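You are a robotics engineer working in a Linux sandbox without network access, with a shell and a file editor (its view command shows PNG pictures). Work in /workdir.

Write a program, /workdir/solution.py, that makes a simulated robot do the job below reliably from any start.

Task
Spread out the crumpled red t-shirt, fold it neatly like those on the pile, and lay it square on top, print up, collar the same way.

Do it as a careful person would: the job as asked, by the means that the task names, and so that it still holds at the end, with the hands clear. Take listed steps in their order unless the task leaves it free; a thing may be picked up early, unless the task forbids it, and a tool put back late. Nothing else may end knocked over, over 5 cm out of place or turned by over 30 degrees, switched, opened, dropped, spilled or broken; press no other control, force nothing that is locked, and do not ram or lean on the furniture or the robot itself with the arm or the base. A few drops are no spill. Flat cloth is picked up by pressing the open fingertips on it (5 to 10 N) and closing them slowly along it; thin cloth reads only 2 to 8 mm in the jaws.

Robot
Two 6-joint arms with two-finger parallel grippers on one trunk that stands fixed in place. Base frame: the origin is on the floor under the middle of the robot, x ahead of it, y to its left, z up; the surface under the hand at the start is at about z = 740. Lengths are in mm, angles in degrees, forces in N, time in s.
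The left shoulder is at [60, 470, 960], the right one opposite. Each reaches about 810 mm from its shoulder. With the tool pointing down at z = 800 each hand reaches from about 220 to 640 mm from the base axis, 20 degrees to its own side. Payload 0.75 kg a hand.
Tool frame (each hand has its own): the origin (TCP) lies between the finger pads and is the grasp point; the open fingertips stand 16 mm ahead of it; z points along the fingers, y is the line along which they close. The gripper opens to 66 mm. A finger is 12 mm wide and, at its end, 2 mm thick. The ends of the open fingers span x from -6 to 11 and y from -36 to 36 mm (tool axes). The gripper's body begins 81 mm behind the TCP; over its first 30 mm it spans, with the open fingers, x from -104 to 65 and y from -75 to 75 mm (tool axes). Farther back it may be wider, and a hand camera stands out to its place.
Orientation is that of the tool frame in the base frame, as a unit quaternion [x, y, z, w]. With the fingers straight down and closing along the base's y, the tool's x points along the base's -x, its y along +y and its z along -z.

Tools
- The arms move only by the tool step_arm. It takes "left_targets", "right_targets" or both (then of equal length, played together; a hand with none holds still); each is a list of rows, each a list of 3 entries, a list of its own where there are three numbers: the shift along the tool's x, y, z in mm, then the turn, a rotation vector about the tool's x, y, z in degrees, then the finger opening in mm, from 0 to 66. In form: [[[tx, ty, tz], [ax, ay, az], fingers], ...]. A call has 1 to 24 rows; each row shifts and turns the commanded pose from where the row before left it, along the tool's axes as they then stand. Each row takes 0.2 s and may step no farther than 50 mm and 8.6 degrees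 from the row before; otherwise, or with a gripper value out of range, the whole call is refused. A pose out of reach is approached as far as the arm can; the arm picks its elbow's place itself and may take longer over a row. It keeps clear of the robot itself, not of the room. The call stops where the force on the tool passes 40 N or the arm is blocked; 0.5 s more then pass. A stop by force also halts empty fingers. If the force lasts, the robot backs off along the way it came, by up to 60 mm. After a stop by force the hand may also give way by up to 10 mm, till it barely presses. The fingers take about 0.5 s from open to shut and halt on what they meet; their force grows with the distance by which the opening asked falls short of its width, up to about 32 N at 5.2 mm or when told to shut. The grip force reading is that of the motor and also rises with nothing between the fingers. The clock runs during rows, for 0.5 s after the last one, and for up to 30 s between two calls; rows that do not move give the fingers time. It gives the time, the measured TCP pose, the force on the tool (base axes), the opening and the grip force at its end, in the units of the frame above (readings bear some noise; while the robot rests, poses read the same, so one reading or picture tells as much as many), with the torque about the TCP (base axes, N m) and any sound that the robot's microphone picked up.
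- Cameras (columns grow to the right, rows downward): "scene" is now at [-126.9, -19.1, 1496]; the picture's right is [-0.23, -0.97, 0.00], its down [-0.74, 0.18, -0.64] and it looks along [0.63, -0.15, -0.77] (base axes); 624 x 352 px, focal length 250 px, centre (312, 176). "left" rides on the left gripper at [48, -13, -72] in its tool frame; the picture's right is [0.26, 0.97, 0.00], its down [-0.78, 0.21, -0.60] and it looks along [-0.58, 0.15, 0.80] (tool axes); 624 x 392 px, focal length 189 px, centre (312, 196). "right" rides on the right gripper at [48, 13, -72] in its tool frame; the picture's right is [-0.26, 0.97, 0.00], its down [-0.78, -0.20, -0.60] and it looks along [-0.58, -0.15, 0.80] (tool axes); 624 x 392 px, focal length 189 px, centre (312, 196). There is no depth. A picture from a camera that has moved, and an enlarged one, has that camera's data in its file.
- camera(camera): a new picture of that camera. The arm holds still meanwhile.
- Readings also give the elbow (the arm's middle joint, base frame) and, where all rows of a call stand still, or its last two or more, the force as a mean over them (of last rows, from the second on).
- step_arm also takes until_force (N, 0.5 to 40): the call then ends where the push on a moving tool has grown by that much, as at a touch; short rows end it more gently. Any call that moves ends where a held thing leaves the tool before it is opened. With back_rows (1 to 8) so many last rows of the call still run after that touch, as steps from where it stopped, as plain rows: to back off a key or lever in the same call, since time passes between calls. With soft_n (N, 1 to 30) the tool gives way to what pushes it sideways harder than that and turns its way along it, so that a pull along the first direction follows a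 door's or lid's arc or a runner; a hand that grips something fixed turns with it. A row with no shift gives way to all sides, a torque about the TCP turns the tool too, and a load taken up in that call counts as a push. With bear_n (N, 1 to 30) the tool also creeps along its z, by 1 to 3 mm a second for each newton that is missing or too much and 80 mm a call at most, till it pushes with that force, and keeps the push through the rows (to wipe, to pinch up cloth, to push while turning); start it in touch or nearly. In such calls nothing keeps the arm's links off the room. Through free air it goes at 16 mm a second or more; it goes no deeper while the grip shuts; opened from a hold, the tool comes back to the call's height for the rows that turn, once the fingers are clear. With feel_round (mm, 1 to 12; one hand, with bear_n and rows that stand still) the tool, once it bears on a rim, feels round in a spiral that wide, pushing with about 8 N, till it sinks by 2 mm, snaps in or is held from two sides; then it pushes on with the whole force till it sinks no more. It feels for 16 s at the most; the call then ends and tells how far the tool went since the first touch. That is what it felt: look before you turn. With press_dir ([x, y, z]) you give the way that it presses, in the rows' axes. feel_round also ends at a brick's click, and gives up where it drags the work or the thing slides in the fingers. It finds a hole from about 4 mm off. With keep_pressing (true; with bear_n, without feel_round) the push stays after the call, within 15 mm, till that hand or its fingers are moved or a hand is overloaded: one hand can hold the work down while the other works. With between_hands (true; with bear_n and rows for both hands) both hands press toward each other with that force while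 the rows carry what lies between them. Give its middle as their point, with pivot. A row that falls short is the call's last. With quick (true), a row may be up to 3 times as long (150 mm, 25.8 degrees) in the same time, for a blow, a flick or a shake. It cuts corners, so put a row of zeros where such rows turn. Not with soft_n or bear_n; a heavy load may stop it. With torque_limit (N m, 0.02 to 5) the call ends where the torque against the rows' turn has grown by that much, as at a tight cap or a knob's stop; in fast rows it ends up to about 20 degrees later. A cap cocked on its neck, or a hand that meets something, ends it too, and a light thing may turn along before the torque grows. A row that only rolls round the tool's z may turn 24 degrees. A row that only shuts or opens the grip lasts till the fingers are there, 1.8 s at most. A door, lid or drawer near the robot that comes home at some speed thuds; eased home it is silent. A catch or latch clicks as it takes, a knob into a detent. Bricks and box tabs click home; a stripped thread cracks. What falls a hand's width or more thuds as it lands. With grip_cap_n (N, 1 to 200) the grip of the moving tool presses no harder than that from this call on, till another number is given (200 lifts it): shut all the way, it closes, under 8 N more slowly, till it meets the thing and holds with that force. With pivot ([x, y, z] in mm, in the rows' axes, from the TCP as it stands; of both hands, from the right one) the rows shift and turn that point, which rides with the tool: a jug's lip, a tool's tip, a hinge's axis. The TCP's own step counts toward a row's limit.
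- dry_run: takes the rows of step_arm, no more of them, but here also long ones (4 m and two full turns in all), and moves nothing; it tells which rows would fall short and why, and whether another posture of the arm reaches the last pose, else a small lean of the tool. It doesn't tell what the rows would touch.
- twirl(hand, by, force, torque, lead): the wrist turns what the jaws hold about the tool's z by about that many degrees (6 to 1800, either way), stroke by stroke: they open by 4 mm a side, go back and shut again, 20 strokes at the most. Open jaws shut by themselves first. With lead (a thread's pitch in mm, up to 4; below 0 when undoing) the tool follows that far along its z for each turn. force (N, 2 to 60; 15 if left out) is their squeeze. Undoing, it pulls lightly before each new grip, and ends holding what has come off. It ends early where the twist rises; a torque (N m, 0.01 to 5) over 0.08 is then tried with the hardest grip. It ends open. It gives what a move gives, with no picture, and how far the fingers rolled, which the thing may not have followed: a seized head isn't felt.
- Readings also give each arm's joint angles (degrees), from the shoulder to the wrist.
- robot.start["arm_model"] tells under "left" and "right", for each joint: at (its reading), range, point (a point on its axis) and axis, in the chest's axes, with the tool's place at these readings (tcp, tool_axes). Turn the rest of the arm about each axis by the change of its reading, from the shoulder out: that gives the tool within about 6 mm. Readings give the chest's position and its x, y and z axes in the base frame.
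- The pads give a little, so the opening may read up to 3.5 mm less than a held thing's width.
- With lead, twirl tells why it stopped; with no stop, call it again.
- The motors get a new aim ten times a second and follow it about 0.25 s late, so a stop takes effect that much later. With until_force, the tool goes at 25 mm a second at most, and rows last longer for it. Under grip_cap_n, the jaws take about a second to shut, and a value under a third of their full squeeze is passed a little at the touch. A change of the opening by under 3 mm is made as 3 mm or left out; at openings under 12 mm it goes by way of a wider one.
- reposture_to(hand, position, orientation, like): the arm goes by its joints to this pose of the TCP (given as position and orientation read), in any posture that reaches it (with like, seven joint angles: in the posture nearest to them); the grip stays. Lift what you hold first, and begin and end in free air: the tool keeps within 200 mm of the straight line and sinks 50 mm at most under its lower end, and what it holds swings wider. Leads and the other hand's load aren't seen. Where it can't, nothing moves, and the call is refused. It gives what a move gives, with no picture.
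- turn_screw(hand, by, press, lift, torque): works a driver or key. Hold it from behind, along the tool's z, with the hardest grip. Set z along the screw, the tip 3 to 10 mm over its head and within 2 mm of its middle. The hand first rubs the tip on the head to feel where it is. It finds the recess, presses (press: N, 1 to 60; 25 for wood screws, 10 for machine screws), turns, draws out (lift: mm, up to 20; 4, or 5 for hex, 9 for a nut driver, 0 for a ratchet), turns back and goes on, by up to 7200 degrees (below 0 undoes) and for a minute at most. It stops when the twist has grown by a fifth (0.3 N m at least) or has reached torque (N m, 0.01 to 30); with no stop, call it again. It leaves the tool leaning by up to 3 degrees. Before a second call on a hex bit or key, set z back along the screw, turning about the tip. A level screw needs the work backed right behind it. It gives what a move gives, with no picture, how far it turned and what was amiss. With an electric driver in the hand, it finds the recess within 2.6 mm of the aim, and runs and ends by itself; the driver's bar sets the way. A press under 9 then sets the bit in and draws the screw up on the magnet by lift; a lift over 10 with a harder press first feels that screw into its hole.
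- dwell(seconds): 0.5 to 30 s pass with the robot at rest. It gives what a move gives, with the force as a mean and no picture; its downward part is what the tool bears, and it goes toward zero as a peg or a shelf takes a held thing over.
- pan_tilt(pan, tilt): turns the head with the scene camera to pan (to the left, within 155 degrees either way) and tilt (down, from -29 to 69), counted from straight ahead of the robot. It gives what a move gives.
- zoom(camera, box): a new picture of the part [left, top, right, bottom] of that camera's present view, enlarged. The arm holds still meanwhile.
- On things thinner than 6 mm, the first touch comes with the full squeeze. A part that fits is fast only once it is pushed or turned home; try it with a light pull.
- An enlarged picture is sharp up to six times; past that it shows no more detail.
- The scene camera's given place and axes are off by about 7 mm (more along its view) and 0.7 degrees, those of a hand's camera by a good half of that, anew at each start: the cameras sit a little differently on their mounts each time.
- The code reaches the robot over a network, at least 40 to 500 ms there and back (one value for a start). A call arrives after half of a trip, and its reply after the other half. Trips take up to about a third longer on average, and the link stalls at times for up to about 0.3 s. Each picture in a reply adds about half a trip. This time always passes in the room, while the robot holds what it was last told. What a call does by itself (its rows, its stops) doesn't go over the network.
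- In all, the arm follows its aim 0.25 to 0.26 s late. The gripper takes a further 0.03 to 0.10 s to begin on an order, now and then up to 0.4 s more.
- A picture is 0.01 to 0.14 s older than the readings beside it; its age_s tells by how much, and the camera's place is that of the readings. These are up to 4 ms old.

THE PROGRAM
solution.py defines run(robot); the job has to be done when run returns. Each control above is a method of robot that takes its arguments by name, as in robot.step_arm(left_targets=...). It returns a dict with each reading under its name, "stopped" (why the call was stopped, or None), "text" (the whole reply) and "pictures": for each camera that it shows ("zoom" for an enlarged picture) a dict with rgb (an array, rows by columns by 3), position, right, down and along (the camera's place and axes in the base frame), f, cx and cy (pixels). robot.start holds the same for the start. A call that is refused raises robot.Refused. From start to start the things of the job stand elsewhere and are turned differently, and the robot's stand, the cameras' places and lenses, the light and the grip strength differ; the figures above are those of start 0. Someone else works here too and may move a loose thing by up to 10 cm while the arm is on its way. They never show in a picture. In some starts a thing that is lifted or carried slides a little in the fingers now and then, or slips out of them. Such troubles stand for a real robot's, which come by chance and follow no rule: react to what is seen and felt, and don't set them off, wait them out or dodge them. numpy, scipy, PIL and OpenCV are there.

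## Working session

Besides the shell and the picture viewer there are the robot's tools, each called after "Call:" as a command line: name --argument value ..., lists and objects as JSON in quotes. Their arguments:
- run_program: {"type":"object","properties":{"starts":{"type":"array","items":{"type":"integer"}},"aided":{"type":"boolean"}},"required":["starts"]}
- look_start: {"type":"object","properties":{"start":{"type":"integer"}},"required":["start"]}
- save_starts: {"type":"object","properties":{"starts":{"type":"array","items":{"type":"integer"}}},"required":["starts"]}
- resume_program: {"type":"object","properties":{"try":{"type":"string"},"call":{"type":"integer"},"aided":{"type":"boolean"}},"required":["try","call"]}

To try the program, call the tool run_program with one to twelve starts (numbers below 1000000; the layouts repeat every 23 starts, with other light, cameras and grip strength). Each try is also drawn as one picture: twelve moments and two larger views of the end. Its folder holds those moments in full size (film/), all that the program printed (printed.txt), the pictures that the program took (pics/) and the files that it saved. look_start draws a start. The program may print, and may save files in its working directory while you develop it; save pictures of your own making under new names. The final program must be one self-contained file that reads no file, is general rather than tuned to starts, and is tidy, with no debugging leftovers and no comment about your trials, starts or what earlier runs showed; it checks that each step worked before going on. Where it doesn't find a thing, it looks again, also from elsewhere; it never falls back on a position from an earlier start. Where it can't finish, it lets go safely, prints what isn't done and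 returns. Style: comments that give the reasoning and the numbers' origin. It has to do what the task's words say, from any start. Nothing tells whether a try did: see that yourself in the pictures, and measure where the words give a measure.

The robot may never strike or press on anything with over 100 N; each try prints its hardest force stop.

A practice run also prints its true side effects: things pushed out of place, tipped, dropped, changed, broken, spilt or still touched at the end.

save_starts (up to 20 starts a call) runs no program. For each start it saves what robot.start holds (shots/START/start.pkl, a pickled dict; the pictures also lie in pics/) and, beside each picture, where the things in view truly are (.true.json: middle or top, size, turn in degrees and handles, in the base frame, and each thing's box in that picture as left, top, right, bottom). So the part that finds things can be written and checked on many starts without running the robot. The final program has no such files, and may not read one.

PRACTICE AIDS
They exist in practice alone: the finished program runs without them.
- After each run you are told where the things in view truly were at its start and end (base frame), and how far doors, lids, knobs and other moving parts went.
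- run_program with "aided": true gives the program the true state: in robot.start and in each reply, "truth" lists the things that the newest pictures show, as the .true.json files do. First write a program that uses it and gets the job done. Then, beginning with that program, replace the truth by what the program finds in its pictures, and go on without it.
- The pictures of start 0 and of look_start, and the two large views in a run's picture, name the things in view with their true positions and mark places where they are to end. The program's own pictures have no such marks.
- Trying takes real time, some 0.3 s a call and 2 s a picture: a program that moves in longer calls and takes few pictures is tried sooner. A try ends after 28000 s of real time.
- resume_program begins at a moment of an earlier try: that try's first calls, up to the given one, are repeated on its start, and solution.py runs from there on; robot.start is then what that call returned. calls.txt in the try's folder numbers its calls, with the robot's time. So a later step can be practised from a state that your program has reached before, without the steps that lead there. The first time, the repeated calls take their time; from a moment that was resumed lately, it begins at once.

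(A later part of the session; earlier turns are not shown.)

```bash
cd /workdir && sed -n 330,660p src/c_job.py; cat src/dev_log.py exp/full.py exp/e36.py
```

```text
        LOG('line', line.origin.round(), round(line.heading, 1), 'shown', np.round(shown), 'amiss', np.round(amiss, 1))  #DEV
        least, most = ((395, 280, 280, 190), (50, 13, 18, 15)) if lenient else ((400, 290, 290, 205), (40, 9, 12, 12))
        return np.all(np.greater(shown, least)) and np.all(np.abs(amiss) < most)

    def nearest_reached(self, hand, sight, point):
        """The point just inside the shirt's outline that is nearest to this one, of those that the hand reaches."""
        edge = outline(sight.mask)
        for each in edge[np.argsort(np.linalg.norm(edge - point, axis=1))][::4]:
            if on_table(hand, each):
                return each + 14 * sight.inward(each)
        raise Setback('the shirt is out of reach')

    def sharpest_corner(self, sight):
        """A hand and the point for it to pinch: folds are round, so a sharp corner is likely the shirt's own."""
        edge = outline(sight.mask)
        cloth = sight.mask.astype(np.float32)
        blunt = np.mean([at_points(cv2.filter2D(cloth, -1, disc(r) / disc(r).sum()), edge) for r in (6, 10, 16, 25)], 0)
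        # The pile hides the table for 60 mm behind it, and the fingers need room beside it.
        free = (abs(self.pile.local(edge) - [0, 25]) > NEAT_SIZE / 2 + [35, 60]).any(1) & (edge[:, 0] > self.near)
        for spot in self.gathered:
            free &= np.linalg.norm(edge - spot, axis=1) > 80
        for hand in HANDS if edge[:, 1].mean() > -130 else HANDS[::-1]:
            for index in np.argsort(blunt + np.linalg.norm(edge - SHOULDER[hand][:2], axis=1) / 8000)[:len(edge) // 2]:
                point = edge[index] + 14 * sight.inward(edge[index])
                if free[index] and on_table(hand, point):
                    return hand, point
        raise Setback('the shirt is out of reach')

    def shake_out(self, sight, hand, point):
        """Lay the shirt out by the diagonal that begins at this point."""
        self.gathered.append(point)
        self.pinch({hand: on_table(hand, point)}, sight)
        self.gathered.clear()
        side, other = SIDE[hand], OTHER[hand]
        x, y = max(365, self.near + 110), -45 if hand == LEFT else 90
        # The diagonal is 520 long: at 560 over the table all hangs free. Lowered sideways, the lowest end trails.
        self.carry({hand: in_air(hand, vec(point, TABLE + 150))}, {hand: in_air(hand, [x, y, TABLE + 560])})
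        self.carry({hand: in_air(hand, [x, y + 50 * side, TABLE + 530])}, {hand: in_air(hand, [x, y + 220 * side, TABLE + 370])})
        sight = self.glance()
        edge = outline(sight.mask)
        edge = edge[np.linalg.norm(edge - edge[np.argmin(edge[:, 1] * side)], axis=1) < 160]
        # Of that end the far side is taken, which the camera sees without the hanging part in the way.
        outward = direction(-50 * side)
        self.pinch({other: on_table(other, edge[np.argmax(edge @ outward)] - 14 * outward)}, sight)
        y = self.middle + 30
        span = self.stretch(y)
        # The shirt now hangs 300 deep. Laid away from the robot, its neck trails and comes to lie print down.
        self.carry(*(pair(x, y, TABLE + up, span) for x, up in ((325, 365), (355, 335), (580, 85), (620, 25))))
        self.gathered += [self.arms.tip(each)[:2] for each in HANDS]
        self.let_go(*HANDS)

    def stretch(self, y):
        """Raise both hands and part them till the cloth between them is nearly straight; gives their distance."""
        x = 520
        span = np.linalg.norm(self.arms.tip(LEFT) - self.arms.tip(RIGHT))
        self.carry(pair(450, y, 1090, span - 20), pair(x, y, 1140, span))
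        zs, ys = np.meshgrid(np.arange(1220, 700, -CELL), np.arange(-300, 420, CELL), indexing='ij')
        for _ in range(2):
            upright = self.zoom([x, -250, TABLE], [x, 380, 1200]).sample(np.dstack([np.full_like(ys, x), ys, zs]))
            mask = largest(opened(is_red(upright), 1))
            between = (abs(ys[0] - y) < span / 8) & mask.any(0)
            if not between.any():
                raise Setback('the shirt is not seen hanging')
            sag = np.mean([self.arms.tip(hand)[2] for hand in HANDS]) - np.median(zs[mask.argmax(0), 0][between])
            slack = 8 * max(sag, 0) ** 2 / (3 * span)     # a parabola's length beyond its chord
            LOG('span', span, 'sag', sag, 'slack', slack)  #DEV
            if slack < 12 or span >= 490:
                break
            span = min(span + 0.9 * slack, 490)
            self.carry(pair(x, y, 1140, span))
        return span

    @staticmethod
    def shoulder_goals(sight, seams):
        """Each hand's goal at a shoulder, closing along the shirt."""
        up = bearing(seams[LEFT] - seams[RIGHT]) + 90
        return {hand: on_table(hand, sight.within(seams[hand] + (GRIP_V - SEAM[1]) * direction(up), 15), up + 90 * SIDE[hand])
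                for hand in HANDS}

    def lay_by_shoulders(self, sight, seams):
        """Hang the shirt from its shoulders and lay it toward the robot, so that the hem trails flat."""
        goals = self.shoulder_goals(sight, seams)
        self.pinch(goals, sight, 34)
        self.gathered.clear()
        end = max(self.near + 50, 304)       # the collar stands 55 beyond the pinches and has to land on the table

        def at(ahead, up, lean=0):
            hands = pair(end + ahead, self.middle, TABLE + up, 2 * GRIP_U + 8, square=True)
            return {hand: goal._replace(rot=attitude(-90 * SIDE[hand], lean, 180)) if lean else goal for hand, goal in hands.items()}

        self.carry({hand: Goal(goal.tip + [20, 0, 120]) for hand, goal in goals.items()}, at(150, GRIP_V + 52))
        SNAP(self, (400, -250, 740), (500, 380, 1200))  #DEV
        # Turning back without a pause swings the hem out behind, so that it does not roll under as it lands.
        # At the end the fingers point at the robot, which holds the collar up till it is let go.
        self.carry(at(GRIP_V, GRIP_V + 24), at(GRIP_V - 50, GRIP_V - 41), at(150, 135, 5), at(60, 50, 25), at(20, 24, 32), at(0, 15, 32))
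        SNAP(self, *WORK_BOX)  #DEV
        self.let_go(*HANDS)

    # ------------------------------------------------------------ folding

    def fold_sleeves(self):
        """Carry each sleeve's tip across the back till its shoulder is folded at FOLD; the side comes along."""
        sight = self.find_shirt()
        if not self.lies_flat(sight):
            raise Spoilt('the shirt does not lie flat')
        line = self.line
        edge = line.local(outline(sight.mask))
        # The line heads for the robot, so the left hand's side is that of negative u.
        tips = {hand: edge[np.argmax(edge @ [-SIDE[hand], 0.15])] + [20 * SIDE[hand], -3] for hand in HANDS}
        self.pinch({hand: on_table(hand, line.place(*tips[hand]), line.heading + 180) for hand in HANDS}, sight, 40)
        for hand, lowest in zip(HANDS, (17, 23)):      # any lower, the fingers drag the layers beneath along
            sign = -SIDE[hand]
            outward = sign * line.axes[0]
            # A sleeve that has merely swung about its seam is folded as if it lay straight.
            u, v = tips[hand] * [sign, 1]
            if v > 280:
                u, v = SEAM + unit(SLEEVE_TIP - SEAM) * min(np.hypot(u - SEAM[0], v - SEAM[1]), 116) - [10, 9]
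            # The tip's mirror image, less the 25 mm that the jaws gather; 12 toward the collar keeps the side straight.
            self.turn_over({hand: (line.place(*tips[hand]), line.place(sign * (2 * FOLD + 25 - u), v + 12))}, lowest + 20)
            left, right = line.local(self.glance(TABLE + 8).sides(line, range(330, 385, 10)))[::-1, 0]
            # The first fold pulls the whole shirt 4 mm its way; the second has to give the right width.
            excess = 4 - left - FOLD if hand == LEFT else right - left - 2 * FOLD
            more = np.clip(2 * excess, -10, 60)
            LOG('fold at', left, right, 'more', more)  #DEV
            place = self.arms.asked[hand].tip[:2] - more * outward + 4 * line.axes[1]
            self.carry({hand: Goal(vec(place + 0.25 * more * outward, TABLE + lowest + 14))}, {hand: Goal(vec(place, TABLE + lowest))}, step=25)
            self.wipe_off({hand: -38 * outward})

    def look_at_strip(self):
        """The shirt with its sides folded in, and its outline in the frame of its middle line."""
        sight = self.find_shirt(TABLE + 8)
        top, low = (sight.sides(self.line, vs).mean(0) for vs in ((300, 330, 360), (100, 140, 180)))
        # A hem that flares unevenly feigns a turn of up to 4 degrees.
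        turn = wrap(bearing(top - low) - self.line.heading)
        heading = self.line.heading + turn - np.clip(turn, -4, 4)
        self.line = Frame(sight.edge(top - 230 * direction(heading), -direction(heading)), heading)
        edge = self.line.local(outline(sight.mask))
        strip(sight, self.line); LOG('strip', self.line.origin.round(), round(self.line.heading, 1), 'length', edge[:, 1].max().round(), 'top', abs(edge[edge[:, 1] > 200, 0]).max().round(), 'all', abs(edge[:, 0]).max().round())  #DEV
        if edge[:, 1].max() < 360 or abs(edge[edge[:, 1] > 200, 0]).max() > 125:
            raise Spoilt('the sides are not folded in')
        return sight, edge

    def tuck_hem(self):
        """The sleeves' pull fades toward the hem and leaves it too wide: bring its flaps further in.

        The hands take turns, as their rails would meet over the middle.
        """
        sight, edge = self.look_at_strip()
        for hand, allowed in ((LEFT, 98), (RIGHT, 98), (LEFT, 103), (RIGHT, 103)):
            line, sign, hem = self.line, -SIDE[hand], edge[edge[:, 1] < 85]
            width, v = hem[np.argmax(sign * hem[:, 0])] * [sign, 1]
            LOG('hem', hand, width, v)  #DEV
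            if width > 112 and width + v > 158:
                # The corner has been dragged up along the table, not turned over. Its place is nearer the hem.
                corner = line.place(sign * width, v)
                begin, v = line.local(corner + 16 * sight.inward(corner)) * [sign, 1]
                end, down, yaw, wipe = 48, 18, line.heading + 180, 28
            elif width > allowed:
                # A narrow flap lies on top: it is taken by its middle, and its edge follows after 22 mm.
                begin, v = width - 0.6 * (HEM[0] - width), 42
                end, down, yaw, wipe = max(begin - (width - FOLD - 4) - 22, 22), 0, line.heading + 90 * SIDE[hand], 0
            else:
                continue
            path = [self.reached_along(hand, line, sign * u, max(each, 20)) for u, each in ((begin, v), (end, v - down))]
            self.pinch({hand: on_table(hand, path[0], yaw)}, sight, 30)
            self.turn_over({hand: path}, 14)
            self.wipe_off({hand: -sign * wipe * line.axes[0]})
            sight, edge = self.look_at_strip()

    @staticmethod
    def reached_along(hand, line, u, v):
        """The place at u and v of the middle line's frame, moved toward the robot as far as the hand's reach asks."""
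        places = line.place(u, v + np.arange(0, 80, 4))
        return next((place for place in places if on_table(hand, place)), places[-1])

    def fold_in_half(self):
        """Bring the shoulders over the hem, and so far beyond it that the packet is as long as those on the pile."""
        sight, edge = self.look_at_strip()
        self.demand(abs(edge[:, 0]).max() < 108, 'the sides are not folded in neatly')
        line = self.line
        # Pinch 16 mm inside each corner of the shoulders, clear of the stiff neckband.
        points = {hand: sight.edge(side + 16 * SIDE[hand] * line.axes[0], line.axes[1]) - 16 * line.axes[1]
                  for hand, side in zip(HANDS, sight.sides(line, range(335, 375, 8))[::-1])}
        # The fingers close across the corner, and point at the robot so far that the rails clear its plate.
        short = max(max(250, self.near + 12) - min(point[0] for point in points.values()), 0)
        points = {hand: point - short * line.axes[1] for hand, point in points.items()}
        self.pinch({hand: on_table(hand, points[hand], line.heading + 55 * SIDE[hand], 28) for hand in HANDS}, sight, 35, thick=14)
        span = np.linalg.norm(points[LEFT] - points[RIGHT])
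        here = Frame((points[LEFT] + points[RIGHT]) / 2, line.heading + 180)
        # The hem has to come to x = 575 for the hands to reach past it; lifting alone draws it in by 30.
        back = np.clip(line.origin[0] - 605, 0, here.origin[0] - 210)
        lifted = Frame(here.place(0, -back), here.heading)
        self.carry(facing(here, span - 12, -0.3 * back, TABLE + 80, 120), facing(lifted, span - 14, 0, TABLE + 125, 112))
        sight = self.glance(TABLE + 6)
        # What still lies on the table has swung after the hands, and the top half is laid along it.
        far = here.local(line.origin)[1] - back - 30
        there = Frame(sight.sides(here, far - vec(60, 75, 90)).mean(0), here.heading)
        hem = np.mean([there.local(sight.edge(there.place(u, 0), there.axes[1]))[1] for u in (-55, 0, 55)])
        # The top half gets half of what the shoulders pass the hem by; the bend and the hem's sliding along take 20.
        end = hem + 2 * (NEAT_SIZE[1] - 16) - LENGTH - short
        LOG('length', 'back', back, 'hem', there.place(0, hem), 'end', there.place(0, end), 'heading', here.heading, there.heading)  #DEV
        # Lower than 110 the sleeves drag and bunch up; much higher they swing out sideways. The way down is an
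        # arc about the fold, since a top half that still slid forward would take the bottom half along.
        for ahead, up, yaw in ((0.75 * (end - there.local(lifted.origin)[1]), 118, 102), (170, 126, 88), (66, 122, 74), (34, 85, 66), (13, 50, 60), (0, 21, 60)):
            self.steer(facing(there, span - 2, end - ahead, TABLE + up, yaw))
        self.wipe_off({hand: 38 * there.axes[1] + 6 * SIDE[hand] * there.axes[0] for hand in HANDS})

    # ------------------------------------------------------------ onto the pile

    def look_at_packet(self):
        sight = self.find_shirt(TABLE + 13)
        packet, size = fit_box(sight.mask, self.line.heading + 180, 3)
        LOG('packet', packet.origin.round(), round(packet.heading, 1), size.round(), 'out', sticks_out(sight.mask, packet, size), 'print', area(sight.printed))  #DEV
        if abs(size - SEEN_SIZE).max() > 55 or area(sight.printed) < 1500:
            raise Spoilt('the shirt is not folded in half')
        self.demand(abs(size - SEEN_SIZE).max() < 25 and sticks_out(sight.mask, packet, size) < 15, 'the packet is not neat')
        return sight, packet, size

    def lay_on_pile(self):
        """Carry the packet by both sides of its open end, through all layers, and lay it away from the robot."""
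        if self.laid:
            return
        _, packet, size = self.look_at_packet()
        self.look_at_pile()
        # The pile comes as near as leaves 28 mm for a finger beside the packet. It is steered toward x = 380 on
        # the way: farther out the left hand does not reach it, and nearer the hands would meet the robot's plate.
        heading = np.interp(self.pile.origin[0], [320, 470], [-12, 20])
        y = packet.origin[1] - size[0] / 2 - 28 - Frame([0, 0], abs(heading) + 3).place(*NEAT_SIZE / 2)[1]
        y = min(y, -215)
        x = self.pile.origin[0] - (y - self.pile.origin[1]) * np.tan(np.radians(heading))
        self.move_pile(Frame([x, y], heading), 16)
        sight, packet, size = self.look_at_packet()
        # The hem lies under the shoulders: the bend takes 32 of the length, and the pinch stays 20 short of the hem.
        tail = np.clip(LENGTH - 32 - size[1] - 20, 95, size[1] - 45)
        grip = tail - size[1] / 2
        span = size[0] - 76
        LOG('tail', tail, 'grip', packet.place(0, grip), 'span', span)  #DEV
        self.pinch(astride(packet, span + 34, grip, TABLE), sight, 66, thick=6, sweep=14)
        clear = PILE_TOP + tail + 40
        self.carry(*(astride(packet, span - 8, grip - back, z) for back, z in ((10, TABLE + 70), (60, TABLE + 150), (90, clear))), step=30)
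        pile = self.pile = find_pile(self.zoom(*PILE_BOX)) or self.pile
        LOG('pile at', self.pile.origin.round(), round(self.pile.heading))  #DEV
        end = grip - 6                   # the tail does not lie out fully, so the packet ends up this much farther
        self.steer(*(astride(pile, span - 6 * back, end - back * tail, z) for back, z in
                     ((0.97, clear), (0.92, PILE_TOP + tail), (0.45, PILE_TOP + 0.7 * tail), (0.06, PILE_TOP + 50), (0, PILE_TOP + 14))),
                   step=30)
        LOG('at', [vec(pile.local(self.arms.tip(h)[:2]), self.arms.tip(h)[2] - PILE_TOP).round() for h in HANDS], 'end', end)  #DEV
        self.laid = True
        self.wipe_off({hand: 40 * SIDE[hand] * pile.axes[0] for hand in HANDS}, 38)

    def look_on_pile(self):
        sight = self.find_shirt(PILE_TOP + 12, PILE_BOX)
        return sight, *fit_box(sight.mask, self.pile.heading, 3)

    def amiss_on_pile(self):
        """What is wrong with the shirt on the pile by the task's measures, if anything."""
        sight, packet, size = self.look_on_pile()
        self.beneath = self.beneath or Frame(packet.local(self.pile.origin), self.pile.heading - packet.heading)
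        edges = abs(self.pile.local(packet.origin)) + abs(size - SEEN_SIZE) / 2
        LOG('on pile', self.pile.local(packet.origin).round(), round(wrap(packet.heading - self.pile.heading), 1), size.round(), 'out', sticks_out(sight.mask, packet, size))  #DEV
        if edges.max() > 25 or abs(wrap(packet.heading - self.pile.heading)) > 12:
            return 'the shirt does not lie square on the pile'
        if abs(size - SEEN_SIZE).max() > 25 or sticks_out(sight.mask, packet, size) > 15:
            return 'the shirt on the pile is not folded neatly'
        return None

    def check_on_pile(self):
        amiss = self.amiss_on_pile()
        self.demand(amiss is None, amiss)

    # ------------------------------------------------------------ the whole

    def set_down(self):
        """Lower what is still held onto the middle of the table, and clear the hands."""
        arms = self.arms
        holding = [hand for hand in HANDS if arms.asked[hand].gap == 0 and arms.tip(hand)[2] > TABLE + 70]
        empty = [hand for hand in HANDS if hand not in holding]
        if empty:
            self.let_go(*empty)
        if holding:
            span = np.linalg.norm(arms.tip(LEFT) - arms.tip(RIGHT)) * (len(holding) - 1)
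            high = max(TABLE + 250, *(arms.tip(hand)[2] for hand in holding))
            arms.move(*({hand: Goal(vec(x, self.middle + 30 + SIDE[hand] * span / 2, z)) for hand in holding}
                        for x, z in ((520, high), (480, TABLE + 170), (self.near + 110, TABLE + 40))))
            self.let_go(*holding)

    def attempt(self, step):
        """Run a step; after a setback, clear the hands and give the setback."""
        try:
            step()
            return None
        except (Setback, self.robot.Refused) as setback:
            print('%s: %s' % (step.__name__, setback))
            LOG('SETBACK', step.__name__, setback)  #DEV
            for _ in range(2):
                with suppress(Setback, self.robot.Refused):
                    self.set_down()
                    return setback
            for hand in HANDS:
                with suppress(self.robot.Refused):
                    self.arms.unwind(hand)
            return setback

    def finish(self):
        """Put the pile back in its place and say how the job stands."""
        amiss = self.amiss_on_pile() if self.laid else 'the shirt is not folded and on the pile'
        if not self.laid:
            with suppress(Setback):
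                self.look_at_pile()
        self.move_pile(self.home, 22)
        print('Not done: %s.' % amiss if amiss else 'The shirt lies folded on the pile.')
        if np.linalg.norm(self.pile.origin - self.home.origin) > 50:
            print('Not done: the pile is not back in its place.')

    def do(self):
        steps = [self.prepare, self.spread_out, self.fold_sleeves, self.tuck_hem, self.fold_in_half, self.lay_on_pile,
                 self.check_on_pile]
        stage = setbacks = 0
        while stage < len(steps) and setbacks < 10:
            setback = self.attempt(steps[stage])
            setbacks += setback is not None
            if setback is None:
                stage += 1
            elif isinstance(setback, Spoilt):
                stage, self.restarts = 1, self.restarts + (stage > 1)
        if self.home is None or (self.attempt(self.finish) and self.attempt(self.finish)):
            print('Not done: the job could not be finished.')


def run(robot):
    Job(robot).do()


# ---- dev logging
import time as _time, pickle as _pickle, os as _os
_T=[_time.time()]
def LOG(*a):
    with open('log.txt','a') as f: print(*a,file=f)
class Spy:
    def __init__(s,robot): s.r=robot; s.start=robot.start; s.Refused=robot.Refused; s.n=0; s.clock=robot.start['clock']; s.limit=s.clock+280; s.truth(robot.start)
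    def truth(s,r):
        for t in r.get('truth') or []:
            if 'own_corners' in t: s.shirt=t; LOG('     truth',np.array(t['own_corners']).astype(int).tolist(),'neck',np.array(t['neck']).astype(int).tolist(),'open',t['lies_open'],'top',t['top_z'],'centre',t['centre'],'corners',np.array(t['corners']).astype(int).tolist())
            if t['name']=='folded green t-shirt' and t['centre'][2]>785 and t['centre']!=s.__dict__.get('pile'): s.pile=t['centre']; LOG('     green',t['centre'],t['yaw'])
    def __getattr__(s,name):
        def call(**kw):
            import sys
            if s.clock>s.limit: raise SystemError('dev time limit')
            r=getattr(s.r,name)(**kw); s.n+=1; s.clock=r.get('clock') or s.clock
            fr=sys._getframe(1); who=[]
            while fr and len(who)<2:
                if fr.f_code.co_name not in('play','move','run','<module>'): who.append(fr.f_code.co_name)
                fr=fr.f_back
            line=f"{s.n} t={r.get('clock','')} real={_time.time()-_T[0]:.0f} {name} {'<'.join(who)}"; _T[0]=_time.time()
            if name=='step_arm':
                for h in HANDS:
                    if h+'_targets' in kw:
                        tip=np.array(r[h+'_position'])+Rot.from_quat(r[h+'_orientation']).apply(TIP)
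                        line+=f" | {h[0]} {tip.round().astype(int).tolist()} F{np.round(r[h+'_contact_force']).astype(int).tolist()} gap {r[h+'_finger_gap']}/{r[h+'_grip_force']:.0f} w{np.round(r[h+'_joint angles'][4:]).astype(int).tolist()}"
                extra=[l for l in r['text'].split('\n') if not l.startswith(('left_','right_','chest','head','clock','stops so far','left joints','right joints'))]
                if extra or r['stopped']: line+=f"\n    !! {r['stopped']} {extra}"
            LOG(line); s.truth(r); return r
        return call
def dump(j): _pickle.dump(dict(fix=j.fix.as_rotvec(),bias=j.arms.bias,pile=(j.pile.origin,j.pile.heading),near=j.near,middle=j.middle,view=j.view.__dict__),open('state.pkl','wb'))
def restore(robot,run):
    import glob
    d=_pickle.load(open(glob.glob('/workdir/runs/'+run+'*/state.pkl')[0],'rb')); j=Job(robot)
    j.fix=Rot.from_rotvec(d['fix']); j.home=j.pile=Frame(*d['pile']); j.near=d['near']; j.middle=d['middle']; j.view=Picture.__new__(Picture); j.view.__dict__=d['view']
    for h in HANDS: j.arms.correct(h,d['bias'][h])
    dump(j); return j
def variant():
    import fcntl
    with open('/workdir/exp/queue','r+') as f:
        fcntl.flock(f,fcntl.LOCK_EX); L=f.read().strip().split('\n'); f.seek(0); f.truncate(); f.write('\n'.join(L[1:]+L[:1])+'\n')
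    LOG('variant',L[0]); print(L[0]); return eval('dict('+L[0]+')')
def SNAP(j,low=(200,-520,740),high=(620,200,1050)): j.zoom(low,high)
def strip(s,f,vs=range(20,420,55)): LOG('   widths',[(v,)+tuple(round(f.local(s.edge(f.place(0,v),sg*f.axes[0]))[0]) for sg in(-1,1)) for v in vs])
def run(robot):
    robot=Spy(robot); j=Job(robot); j.restarts=2
    try: j.do()
    except SystemError as e: print(e)
def drape(self, at, drop, way, end):
    self.carry(at(450, drop + 60), *(at(end - way * back, up) for back, up in ((drop + 8, drop + 32), (drop - 42, drop - 33), (60, 50), (20, 20), (0, 10))))
def flip_by_hem(self):
    sight=self.find_shirt(); corners=self.hem_corners(sight)
    hem = Frame((corners[LEFT] + corners[RIGHT]) / 2, bearing(corners[LEFT] - corners[RIGHT]) - 90)
    points = {hand: corners[hand] - [13 * SIDE[hand], 14] @ hem.axes for hand in HANDS}
    self.pinch({hand: on_table(hand, points[hand], hem.heading - 25 * SIDE[hand]) for hand in HANDS}, sight, 30)
    def at(x, height):
        return {hand: in_air(hand, [x, self.middle + SIDE[hand] * 132, TABLE + height], -25 * SIDE[hand]) for hand in HANDS}
    self.arms.move({hand: Goal(vec(points[hand] - [40, 0], TABLE + 110)) for hand in HANDS})
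    drape(self,at,418,-1,max(255,self.near-5)+20)
    self.wipe_off({hand: vec(-18, 10 * SIDE[hand]) for hand in HANDS})
def fold_under(self, hand, top=86, low=84):
    sight=self.find_shirt(); line=self.line; sign=SIDE[hand]; other=OTHER[hand]
    strip(sight,line)
    far=line.local(sight.edge(line.place(sign*top,300),line.axes[1]))[1]-14
    far=next(v for v in far-np.arange(0,90,3) if on_table(hand,line.place(sign*top,v)))
    near=line.local(sight.edge(line.place(sign*low,100),-line.axes[1]))[1]+12
    near=next(v for v in near+np.arange(0,90,3) if line.place(sign*low,v)[0]>max(258,self.near+10))
    points={hand:line.place(sign*top,far),other:line.place(sign*low,near)}
    LOG('under',hand,far,near,points)
    self.pinch({h:on_table(h,points[h],line.heading) for h in HANDS},sight,36)
    out=sign*line.axes[0]
    def at(back,up): return {h:Goal(vec(points[h]-back*out,TABLE+up),self.arms.asked[h].rot) for h in HANDS}
    way=[at(*a) for a in ((25,50),(150,172),(62,62),(32,22),(16,9))]
    self.carry(*way[:2]); SNAP(self,*WORK_BOX)
    self.carry(*way[2:],step=35); SNAP(self,*WORK_BOX)
    self.wipe_off({h:25*out for h in HANDS})
def half_under(self):
    sight=self.find_shirt(TABLE+8)
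    top, low = (sight.sides(self.line, vs).mean(0) for vs in ((300, 330, 360), (60, 100, 140)))
    line=self.line = Frame(sight.edge(low, unit(low - top)), bearing(top - low)); strip(sight,line)
    length=np.mean([line.local(sight.edge(line.place(u,300),line.axes[1]))[1] for u in (-72,72)])
    v=length-222
    sides=sight.sides(line,(v-15,v,v+15)); span=np.linalg.norm(sides[0]-sides[1])-32
    here=Frame(sides.mean(0),line.heading); LOG('half',length,v,span,here.origin,here.heading)
    self.pinch({h:on_table(h,here.place(SIDE[h]*span/2,0),line.heading-100*SIDE[h],22) for h in HANDS},sight,40)
    self.carry(facing(here,span-8,25,TABLE+50,95),facing(here,span-12,v-20,TABLE+v+5,85)); SNAP(self,*WORK_BOX)
    self.steer(*(facing(here,span-4,b,TABLE+up,yaw) for b,up,yaw in ((v-70,v-55,90),(62,62,95),(32,26,100),(16,14,100)))); SNAP(self,*WORK_BOX)
    self.wipe_off({h:-28*here.axes[1] for h in HANDS})
    self.length=length; self.line=Frame(line.origin,line.heading+180)
def run(robot):
    robot=Spy(robot); j=restore(robot,'032_start7'); j.restarts=2
    robot.step_arm(grip_cap_n=200,left_targets=[[[0,0,0],[0,0,0],40]],right_targets=[[[0,0,0],[0,0,0],40]]); j.make_room()
    flip_by_hem(j)
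    j.lies_flat(j.find_shirt(),Frame([268,j.middle],0))
    fold_under(j,RIGHT); fold_under(j,LEFT); half_under(j); j.look_at_packet()
```

```bash
cd /workdir && diff exp/c_job_044.py src/c_job.py
```

```text
89c89
<     def pinch(self, goals, sight, gap=36, inward=0, thick=3):
---
>     def pinch(self, goals, sight, gap=36, thick=3, sweep=0):
97c97
<             if attempt == 0 and area(opened(self.glance().mask & (sight.depth < -14), 3)) > 900:
---
>             if attempt == 0 and area(opened(self.glance(sight.height).mask & (sight.depth < -14), 3)) > 900:
99c99
<             self.press_and_shut(goals, gap, inward, thick)
---
>             self.press_and_shut(goals, gap, thick, sweep)
106,108c106,108
<     def press_and_shut(self, goals, gap, inward, thick):
<         """Press the open fingertips with about 7 N on cloth so thick and shut them, moving inward by so much meanwhile."""
<         arms = self.arms
---
>     def press_and_shut(self, goals, gap, thick, sweep):
>         """Press the open fingertips on cloth so thick and shut them, sweeping by so much toward the other hand."""
>         arms, force = self.arms, 10 if sweep else 7
118c118
<             deeper = {hand: arms.asked[hand].tip - [0, 0, np.clip((7 - push[hand]) * give[hand] + 2 * (push[hand] < 2), -8, 12)]
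---
>             deeper = {hand: arms.asked[hand].tip - [0, 0, np.clip((force - push[hand]) * give[hand] + 2 * (push[hand] < 2), -8, 12)]
124,125c124,127
<         arms.move({hand: Goal(tip) for hand, tip in deeper.items()},
<                   {hand: Goal(tip - [0, inward * SIDE[hand], sink[hand] + 1], gap=0) for hand, tip in deeper.items()}, wait)
---
>         # A sweep keeps the outer finger on the table till it is under the lowest layer; the arm leads, as it follows late.
>         stages = [(0, 0, gap)] + [(0.6, 0.25, gap), (1, 0.55, 0.75 * gap), (1, 0.85, 0.5 * gap)] * (sweep > 0) + [(1, 1.1, 0)]
>         arms.move(*({hand: Goal(tip - [0, swept * sweep * SIDE[hand], sunk * (sink[hand] + 1)], gap=opening) for hand, tip in deeper.items()}
>                     for swept, sunk, opening in stages), wait)
156c158
<     def wipe_off(self, wipes):
---
>     def wipe_off(self, wipes, gap=24):
159c161
<         self.arms.move(*({hand: Goal(tips[hand] + vec(part * wipes[hand], up), gap=24) for hand in wipes}
---
>         self.arms.move(*({hand: Goal(tips[hand] + vec(part * wipes[hand], up), gap=gap) for hand in wipes}
181,183c183,188
<     """Both hands at the sides of such a frame, closing across it; leaning apart keeps their 150 mm rails clear."""
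<     return {hand: Goal(vec(frame.place(SIDE[hand] * span / 2, v), z), attitude(frame.heading, lean, frame.heading - 40 * SIDE[hand]))
<             for hand, lean in ((LEFT, 32), (RIGHT, 26))}
---
>     """Both hands at the sides of such a frame, closing across it.
> 
>     Leaning apart keeps their 150 mm rails clear and the outer fingers low. Any more, the right rail would meet the pile.
>     """
>     return {hand: Goal(vec(frame.place(SIDE[hand] * span / 2, v), z), attitude(frame.heading, lean, frame.heading + toward))
>             for hand, lean, toward in ((LEFT, 35, -55), (RIGHT, 24, 66))}
191c196
< MIDDLE = 20                          # y of the work: both arms reach well there, and the pile can come near
---
> MIDDLE = 38                          # y of the work: both arms reach well there, and the pile can come near
251c256
<             arms.move(at(pile, 26, 900), at(pile, 26, TABLE + 36))
---
>             arms.move(at(pile, 45, 900), at(pile, 45, TABLE + 60), at(pile, 26, TABLE + 36))
257c262
<                 arms.move(at(end, 38, 900), {RIGHT: arms.aside(RIGHT)})
---
>                 arms.move(at(end, 45, z + 36), at(end, 50, 900), {RIGHT: arms.aside(RIGHT)})
261a267,278
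>     def take_off_pile(self):
>         """If the shirt has come to lie on the pile, lift it straight off and put it on the table."""
>         sight = self.find_shirt(PILE_TOP + 12, WHOLE_BOX)
>         above = PLAN[(sight.depth > 14) & (abs(self.pile.local(PLAN)) < PILE_SIZE / 2 - 15).all(2)]
>         if len(above):
>             point = above[np.argmax(self.pile.local(above) @ [-1, 1])]
>             self.pinch({RIGHT: Goal(vec(point, PILE_TOP), attitude(0))}, sight, thick=12)
>             self.carry({RIGHT: in_air(RIGHT, vec(self.pile.origin, PILE_TOP + 470))})
>         self.laid, self.beneath = False, None
>         if len(above):
>             self.set_down()
> 
275a293
>         self.take_off_pile()
464,465c482,483
<             if width > 118:
<                 # The corner has been dragged along the table, not turned over. Its place is nearer the hem.
---
>             if width > 112 and width + v > 158:
>                 # The corner has been dragged up along the table, not turned over. Its place is nearer the hem.
503c521
<         lifted = Frame(here.place(np.clip(MIDDLE - here.place(0, -back)[1], -0.4 * back, 0.4 * back), -back), here.heading)
---
>         lifted = Frame(here.place(0, -back), here.heading)
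508,509c526
<         middle = sight.sides(here, far - vec(60, 75, 90)).mean(0)
<         there = Frame(middle, here.heading + np.clip(wrap(bearing(middle - lifted.origin) - here.heading), -8, 8))
---
>         there = Frame(sight.sides(here, far - vec(60, 75, 90)).mean(0), here.heading)
532a550,551
>         if self.laid:
>             return
546c565
<         span = size[0] - 58
---
>         span = size[0] - 76
548c567
<         self.pinch(astride(packet, span + 16, grip, TABLE), sight, 66, inward=8, thick=16)
---
>         self.pinch(astride(packet, span + 34, grip, TABLE), sight, 66, thick=6, sweep=14)
550c569
<         self.carry(*(astride(packet, span - 6, grip - back, z) for back, z in ((10, TABLE + 70), (60, TABLE + 150), (90, clear))), step=30)
---
>         self.carry(*(astride(packet, span - 8, grip - back, z) for back, z in ((10, TABLE + 70), (60, TABLE + 150), (90, clear))), step=30)
554c573
<         self.steer(*(astride(pile, span - 8 * back, end - back * tail, z) for back, z in
---
>         self.steer(*(astride(pile, span - 6 * back, end - back * tail, z) for back, z in
559c578
<         self.wipe_off({hand: 30 * SIDE[hand] * pile.axes[0] for hand in HANDS})
---
>         self.wipe_off({hand: 40 * SIDE[hand] * pile.axes[0] for hand in HANDS}, 38)
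562c581
<         sight = self.find_shirt(PILE_TOP + 18, PILE_BOX)
---
>         sight = self.find_shirt(PILE_TOP + 12, PILE_BOX)
565,566c584,585
<     def check_on_pile(self):
<         """What is amiss with the shirt on the pile, if anything."""
---
>     def amiss_on_pile(self):
>         """What is wrong with the shirt on the pile by the task's measures, if anything."""
576a596,599
>     def check_on_pile(self):
>         amiss = self.amiss_on_pile()
>         self.demand(amiss is None, amiss)
> 
604c627,630
<                     break
---
>                     return setback
>             for hand in HANDS:
>                 with suppress(self.robot.Refused):
>                     self.arms.unwind(hand)
609c635
<         amiss = self.check_on_pile() if self.laid else 'the shirt is not folded and on the pile'
---
>         amiss = self.amiss_on_pile() if self.laid else 'the shirt is not folded and on the pile'
619c645,646
<         steps = [self.prepare, self.spread_out, self.fold_sleeves, self.tuck_hem, self.fold_in_half, self.lay_on_pile]
---
>         steps = [self.prepare, self.spread_out, self.fold_sleeves, self.tuck_hem, self.fold_in_half, self.lay_on_pile,
>                  self.check_on_pile]
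621c648
<         while stage < len(steps) and setbacks < 8 and not self.laid:
---
>         while stage < len(steps) and setbacks < 10:
```

```bash
cd /workdir && ls runs | tail -30; cat tools/sleeve.py; cat tools/stage.py; cat tools/multi.py; cat tools/press.py
```

```text
024_start0
025_start0
026_start0
027_start0
028_start0
029_start0
030_start0
031_start0
032_start6
032_start7
033_start7
034_start7
035_start7
036_start7
037_start10
037_start20
038_start14
038_start4
039_start0
040_start4
041_start22
041_start8
042_start12
042_start3
043_start16
043_start7
044_start0
044_start20
045_start13
045_start14
import sys; sys.path.insert(0,'/workdir/tools'); from vis import *
import re
S.LOG=lambda *a:0
vs=(190,210,230,250,280,310,340,370)
print('v',vs)
for run in sys.argv[1:]:
    d=glob.glob('/workdir/runs/'+run+'*')[0]; Z=sorted(f for f in os.listdir(d+'/pics') if f.endswith('zoom.png')); k=-1; n=0; want=False
    for l in open(d+'/log.txt'):
        if re.match(r'\d+ t=\S* real=\d+ zoom',l): k+=1
        if l.startswith('line'):
            m=re.match(r'line \[ *(\S+) +(\S+) *\] (\S+)',l); line=S.Frame([float(m[1]),float(m[2])],float(m[3])); n=0
        if 'truth' in l: T=np.array(eval(l.split('truth')[1].split('neck')[0]))[:,:2]
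        if ' step_arm ' in l:
            for m in re.findall(r'\| (l|r) (\[[^]]*\])',l): locals().setdefault('tips',{})[m[0]]=np.array(eval(m[1])[:2],float)
            if 'press_and_shut' in l: P=dict(tips)
        if 'pinch<fold_sleeves' in l: T0=None
        if 'truth' in l and globals().get('T0',1) is None: T0=T
        def w(sign):
            g=S.Sight(pic(run+':'+Z[k][:3]),748); return np.array([round(sign*line.local(g.edge(line.place(0,v),sign*line.axes[0]))[0]) for v in vs])
        if l.startswith('fold at'):
            h='lr'[n]; sign=(-1,1)[n]; i=[j for j in(2,3) if sign*line.local(T0[j])[0]>0][0]; f=lambda p:(line.local(p)*[sign,1]).round().astype(int)
            print(run[:3],run[9:].rjust(2),h,'tip0',f(T0[i]),'pinch',f(P[h]),'hand',f(tips[h]),'tip',f(T[i]),'glance',w(sign),'more',round(float(l.split()[-1]))); n+=1; want=n==2
        if l.startswith('strip') and want:
            want=False
            for sign in(-1,1):
                i=[j for j in(2,3) if sign*line.local(T0[j])[0]>0][0]; print(' '*42,'end tip',(line.local(T[i])*[sign,1]).round().astype(int),'strip ',w(sign))
# usage: stage.py pattern:index,... RUN...   one row per run
import sys; sys.path.insert(0,'/workdir/tools'); from looks import *
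cols=[c.rsplit(':',1) for c in sys.argv[1].split(',')]; ims=[]
for run in sys.argv[2:]:
    for pat,i in cols:
        L=pics(run,pat)
        try: n=L[int(i)][0]; w=pat.startswith('^line'); im=Canvas(pic(run+':'+n),z=748 if 'pack' not in pat else 753,label=run[:3]+'/'+run[9:]+':'+n,k=1.75,x0=210,x1=730,y0=-270 if w else -160,y1=300 if w else 200).im
        except IndexError: im=np.zeros((298,206,3),np.uint8)
        ims.append(im)
rows=[np.hstack(ims[i:i+len(cols)]) for i in range(0,len(ims),len(cols))]
W=max(r.shape[1] for r in rows); save('a',np.vstack([np.pad(r,((0,0),(0,W-r.shape[1]),(0,0))) for r in rows]))
import sys; sys.path.insert(0,'/workdir/tools')
from lib import *
# usage: multi.py cols scale RUN:from[:to] ...
ims=[]
for a in sys.argv[3:]:
    r,lo,hi=(a.split(':')+['999'])[:3]
    for f in sorted(glob.glob(f'/workdir/runs/{r}*/pics/*.png')):
        n=int(os.path.basename(f).split('_')[0])
        if int(lo)<=n<=int(hi) and n>0:
            im=cv2.imread(f)[...,::-1].copy(); cv2.putText(im,f'{r}:{n}',(4,20),0,0.7,(255,255,0),2); ims.append(im)
save('a',grid(ims,int(sys.argv[1]),float(sys.argv[2]))); print(len(ims))
import re,glob,numpy as np,sys
for d in [glob.glob('/workdir/runs/'+a+'*')[0] for a in sys.argv[1:]]:
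    L=[l for l in open(d+'/log.txt') if re.match(r'\d+ t=',l)]
    out={'l':[],'r':[]}; seq=[]
    for i,l in enumerate(L):
        if 'press_and_shut' in l: seq.append(l)
        elif seq:
            pre=[x for x in L[:i-len(seq)] if 'step_arm' in x][-1]
            for h in 'lr':
                M=[re.search(r'\| '+h+r' \[(.*?)\] F\[(.*?)\] gap (\S+)/(\S+)',x) for x in [pre]+seq]
                if M[1] and M[0]:
                    P=[eval(m.group(1)) for m in M if m]; F=[eval(m.group(2))[2] for m in M if m]
                    r=np.hypot(P[-1][0]-60,P[-1][1]-(470 if h=='l' else -470))
                    out[h].append('r%d z%s F%s g%s/%s'%(r,'>'.join(str(p[2]-740) for p in P[1:]),'>'.join(map(str,F)),*[m for m in M if m][-1].group(3,4)))
            seq=[]
    print(d)
    for h in 'lr': print('  ',h,' | '.join(sorted(out[h])))
```

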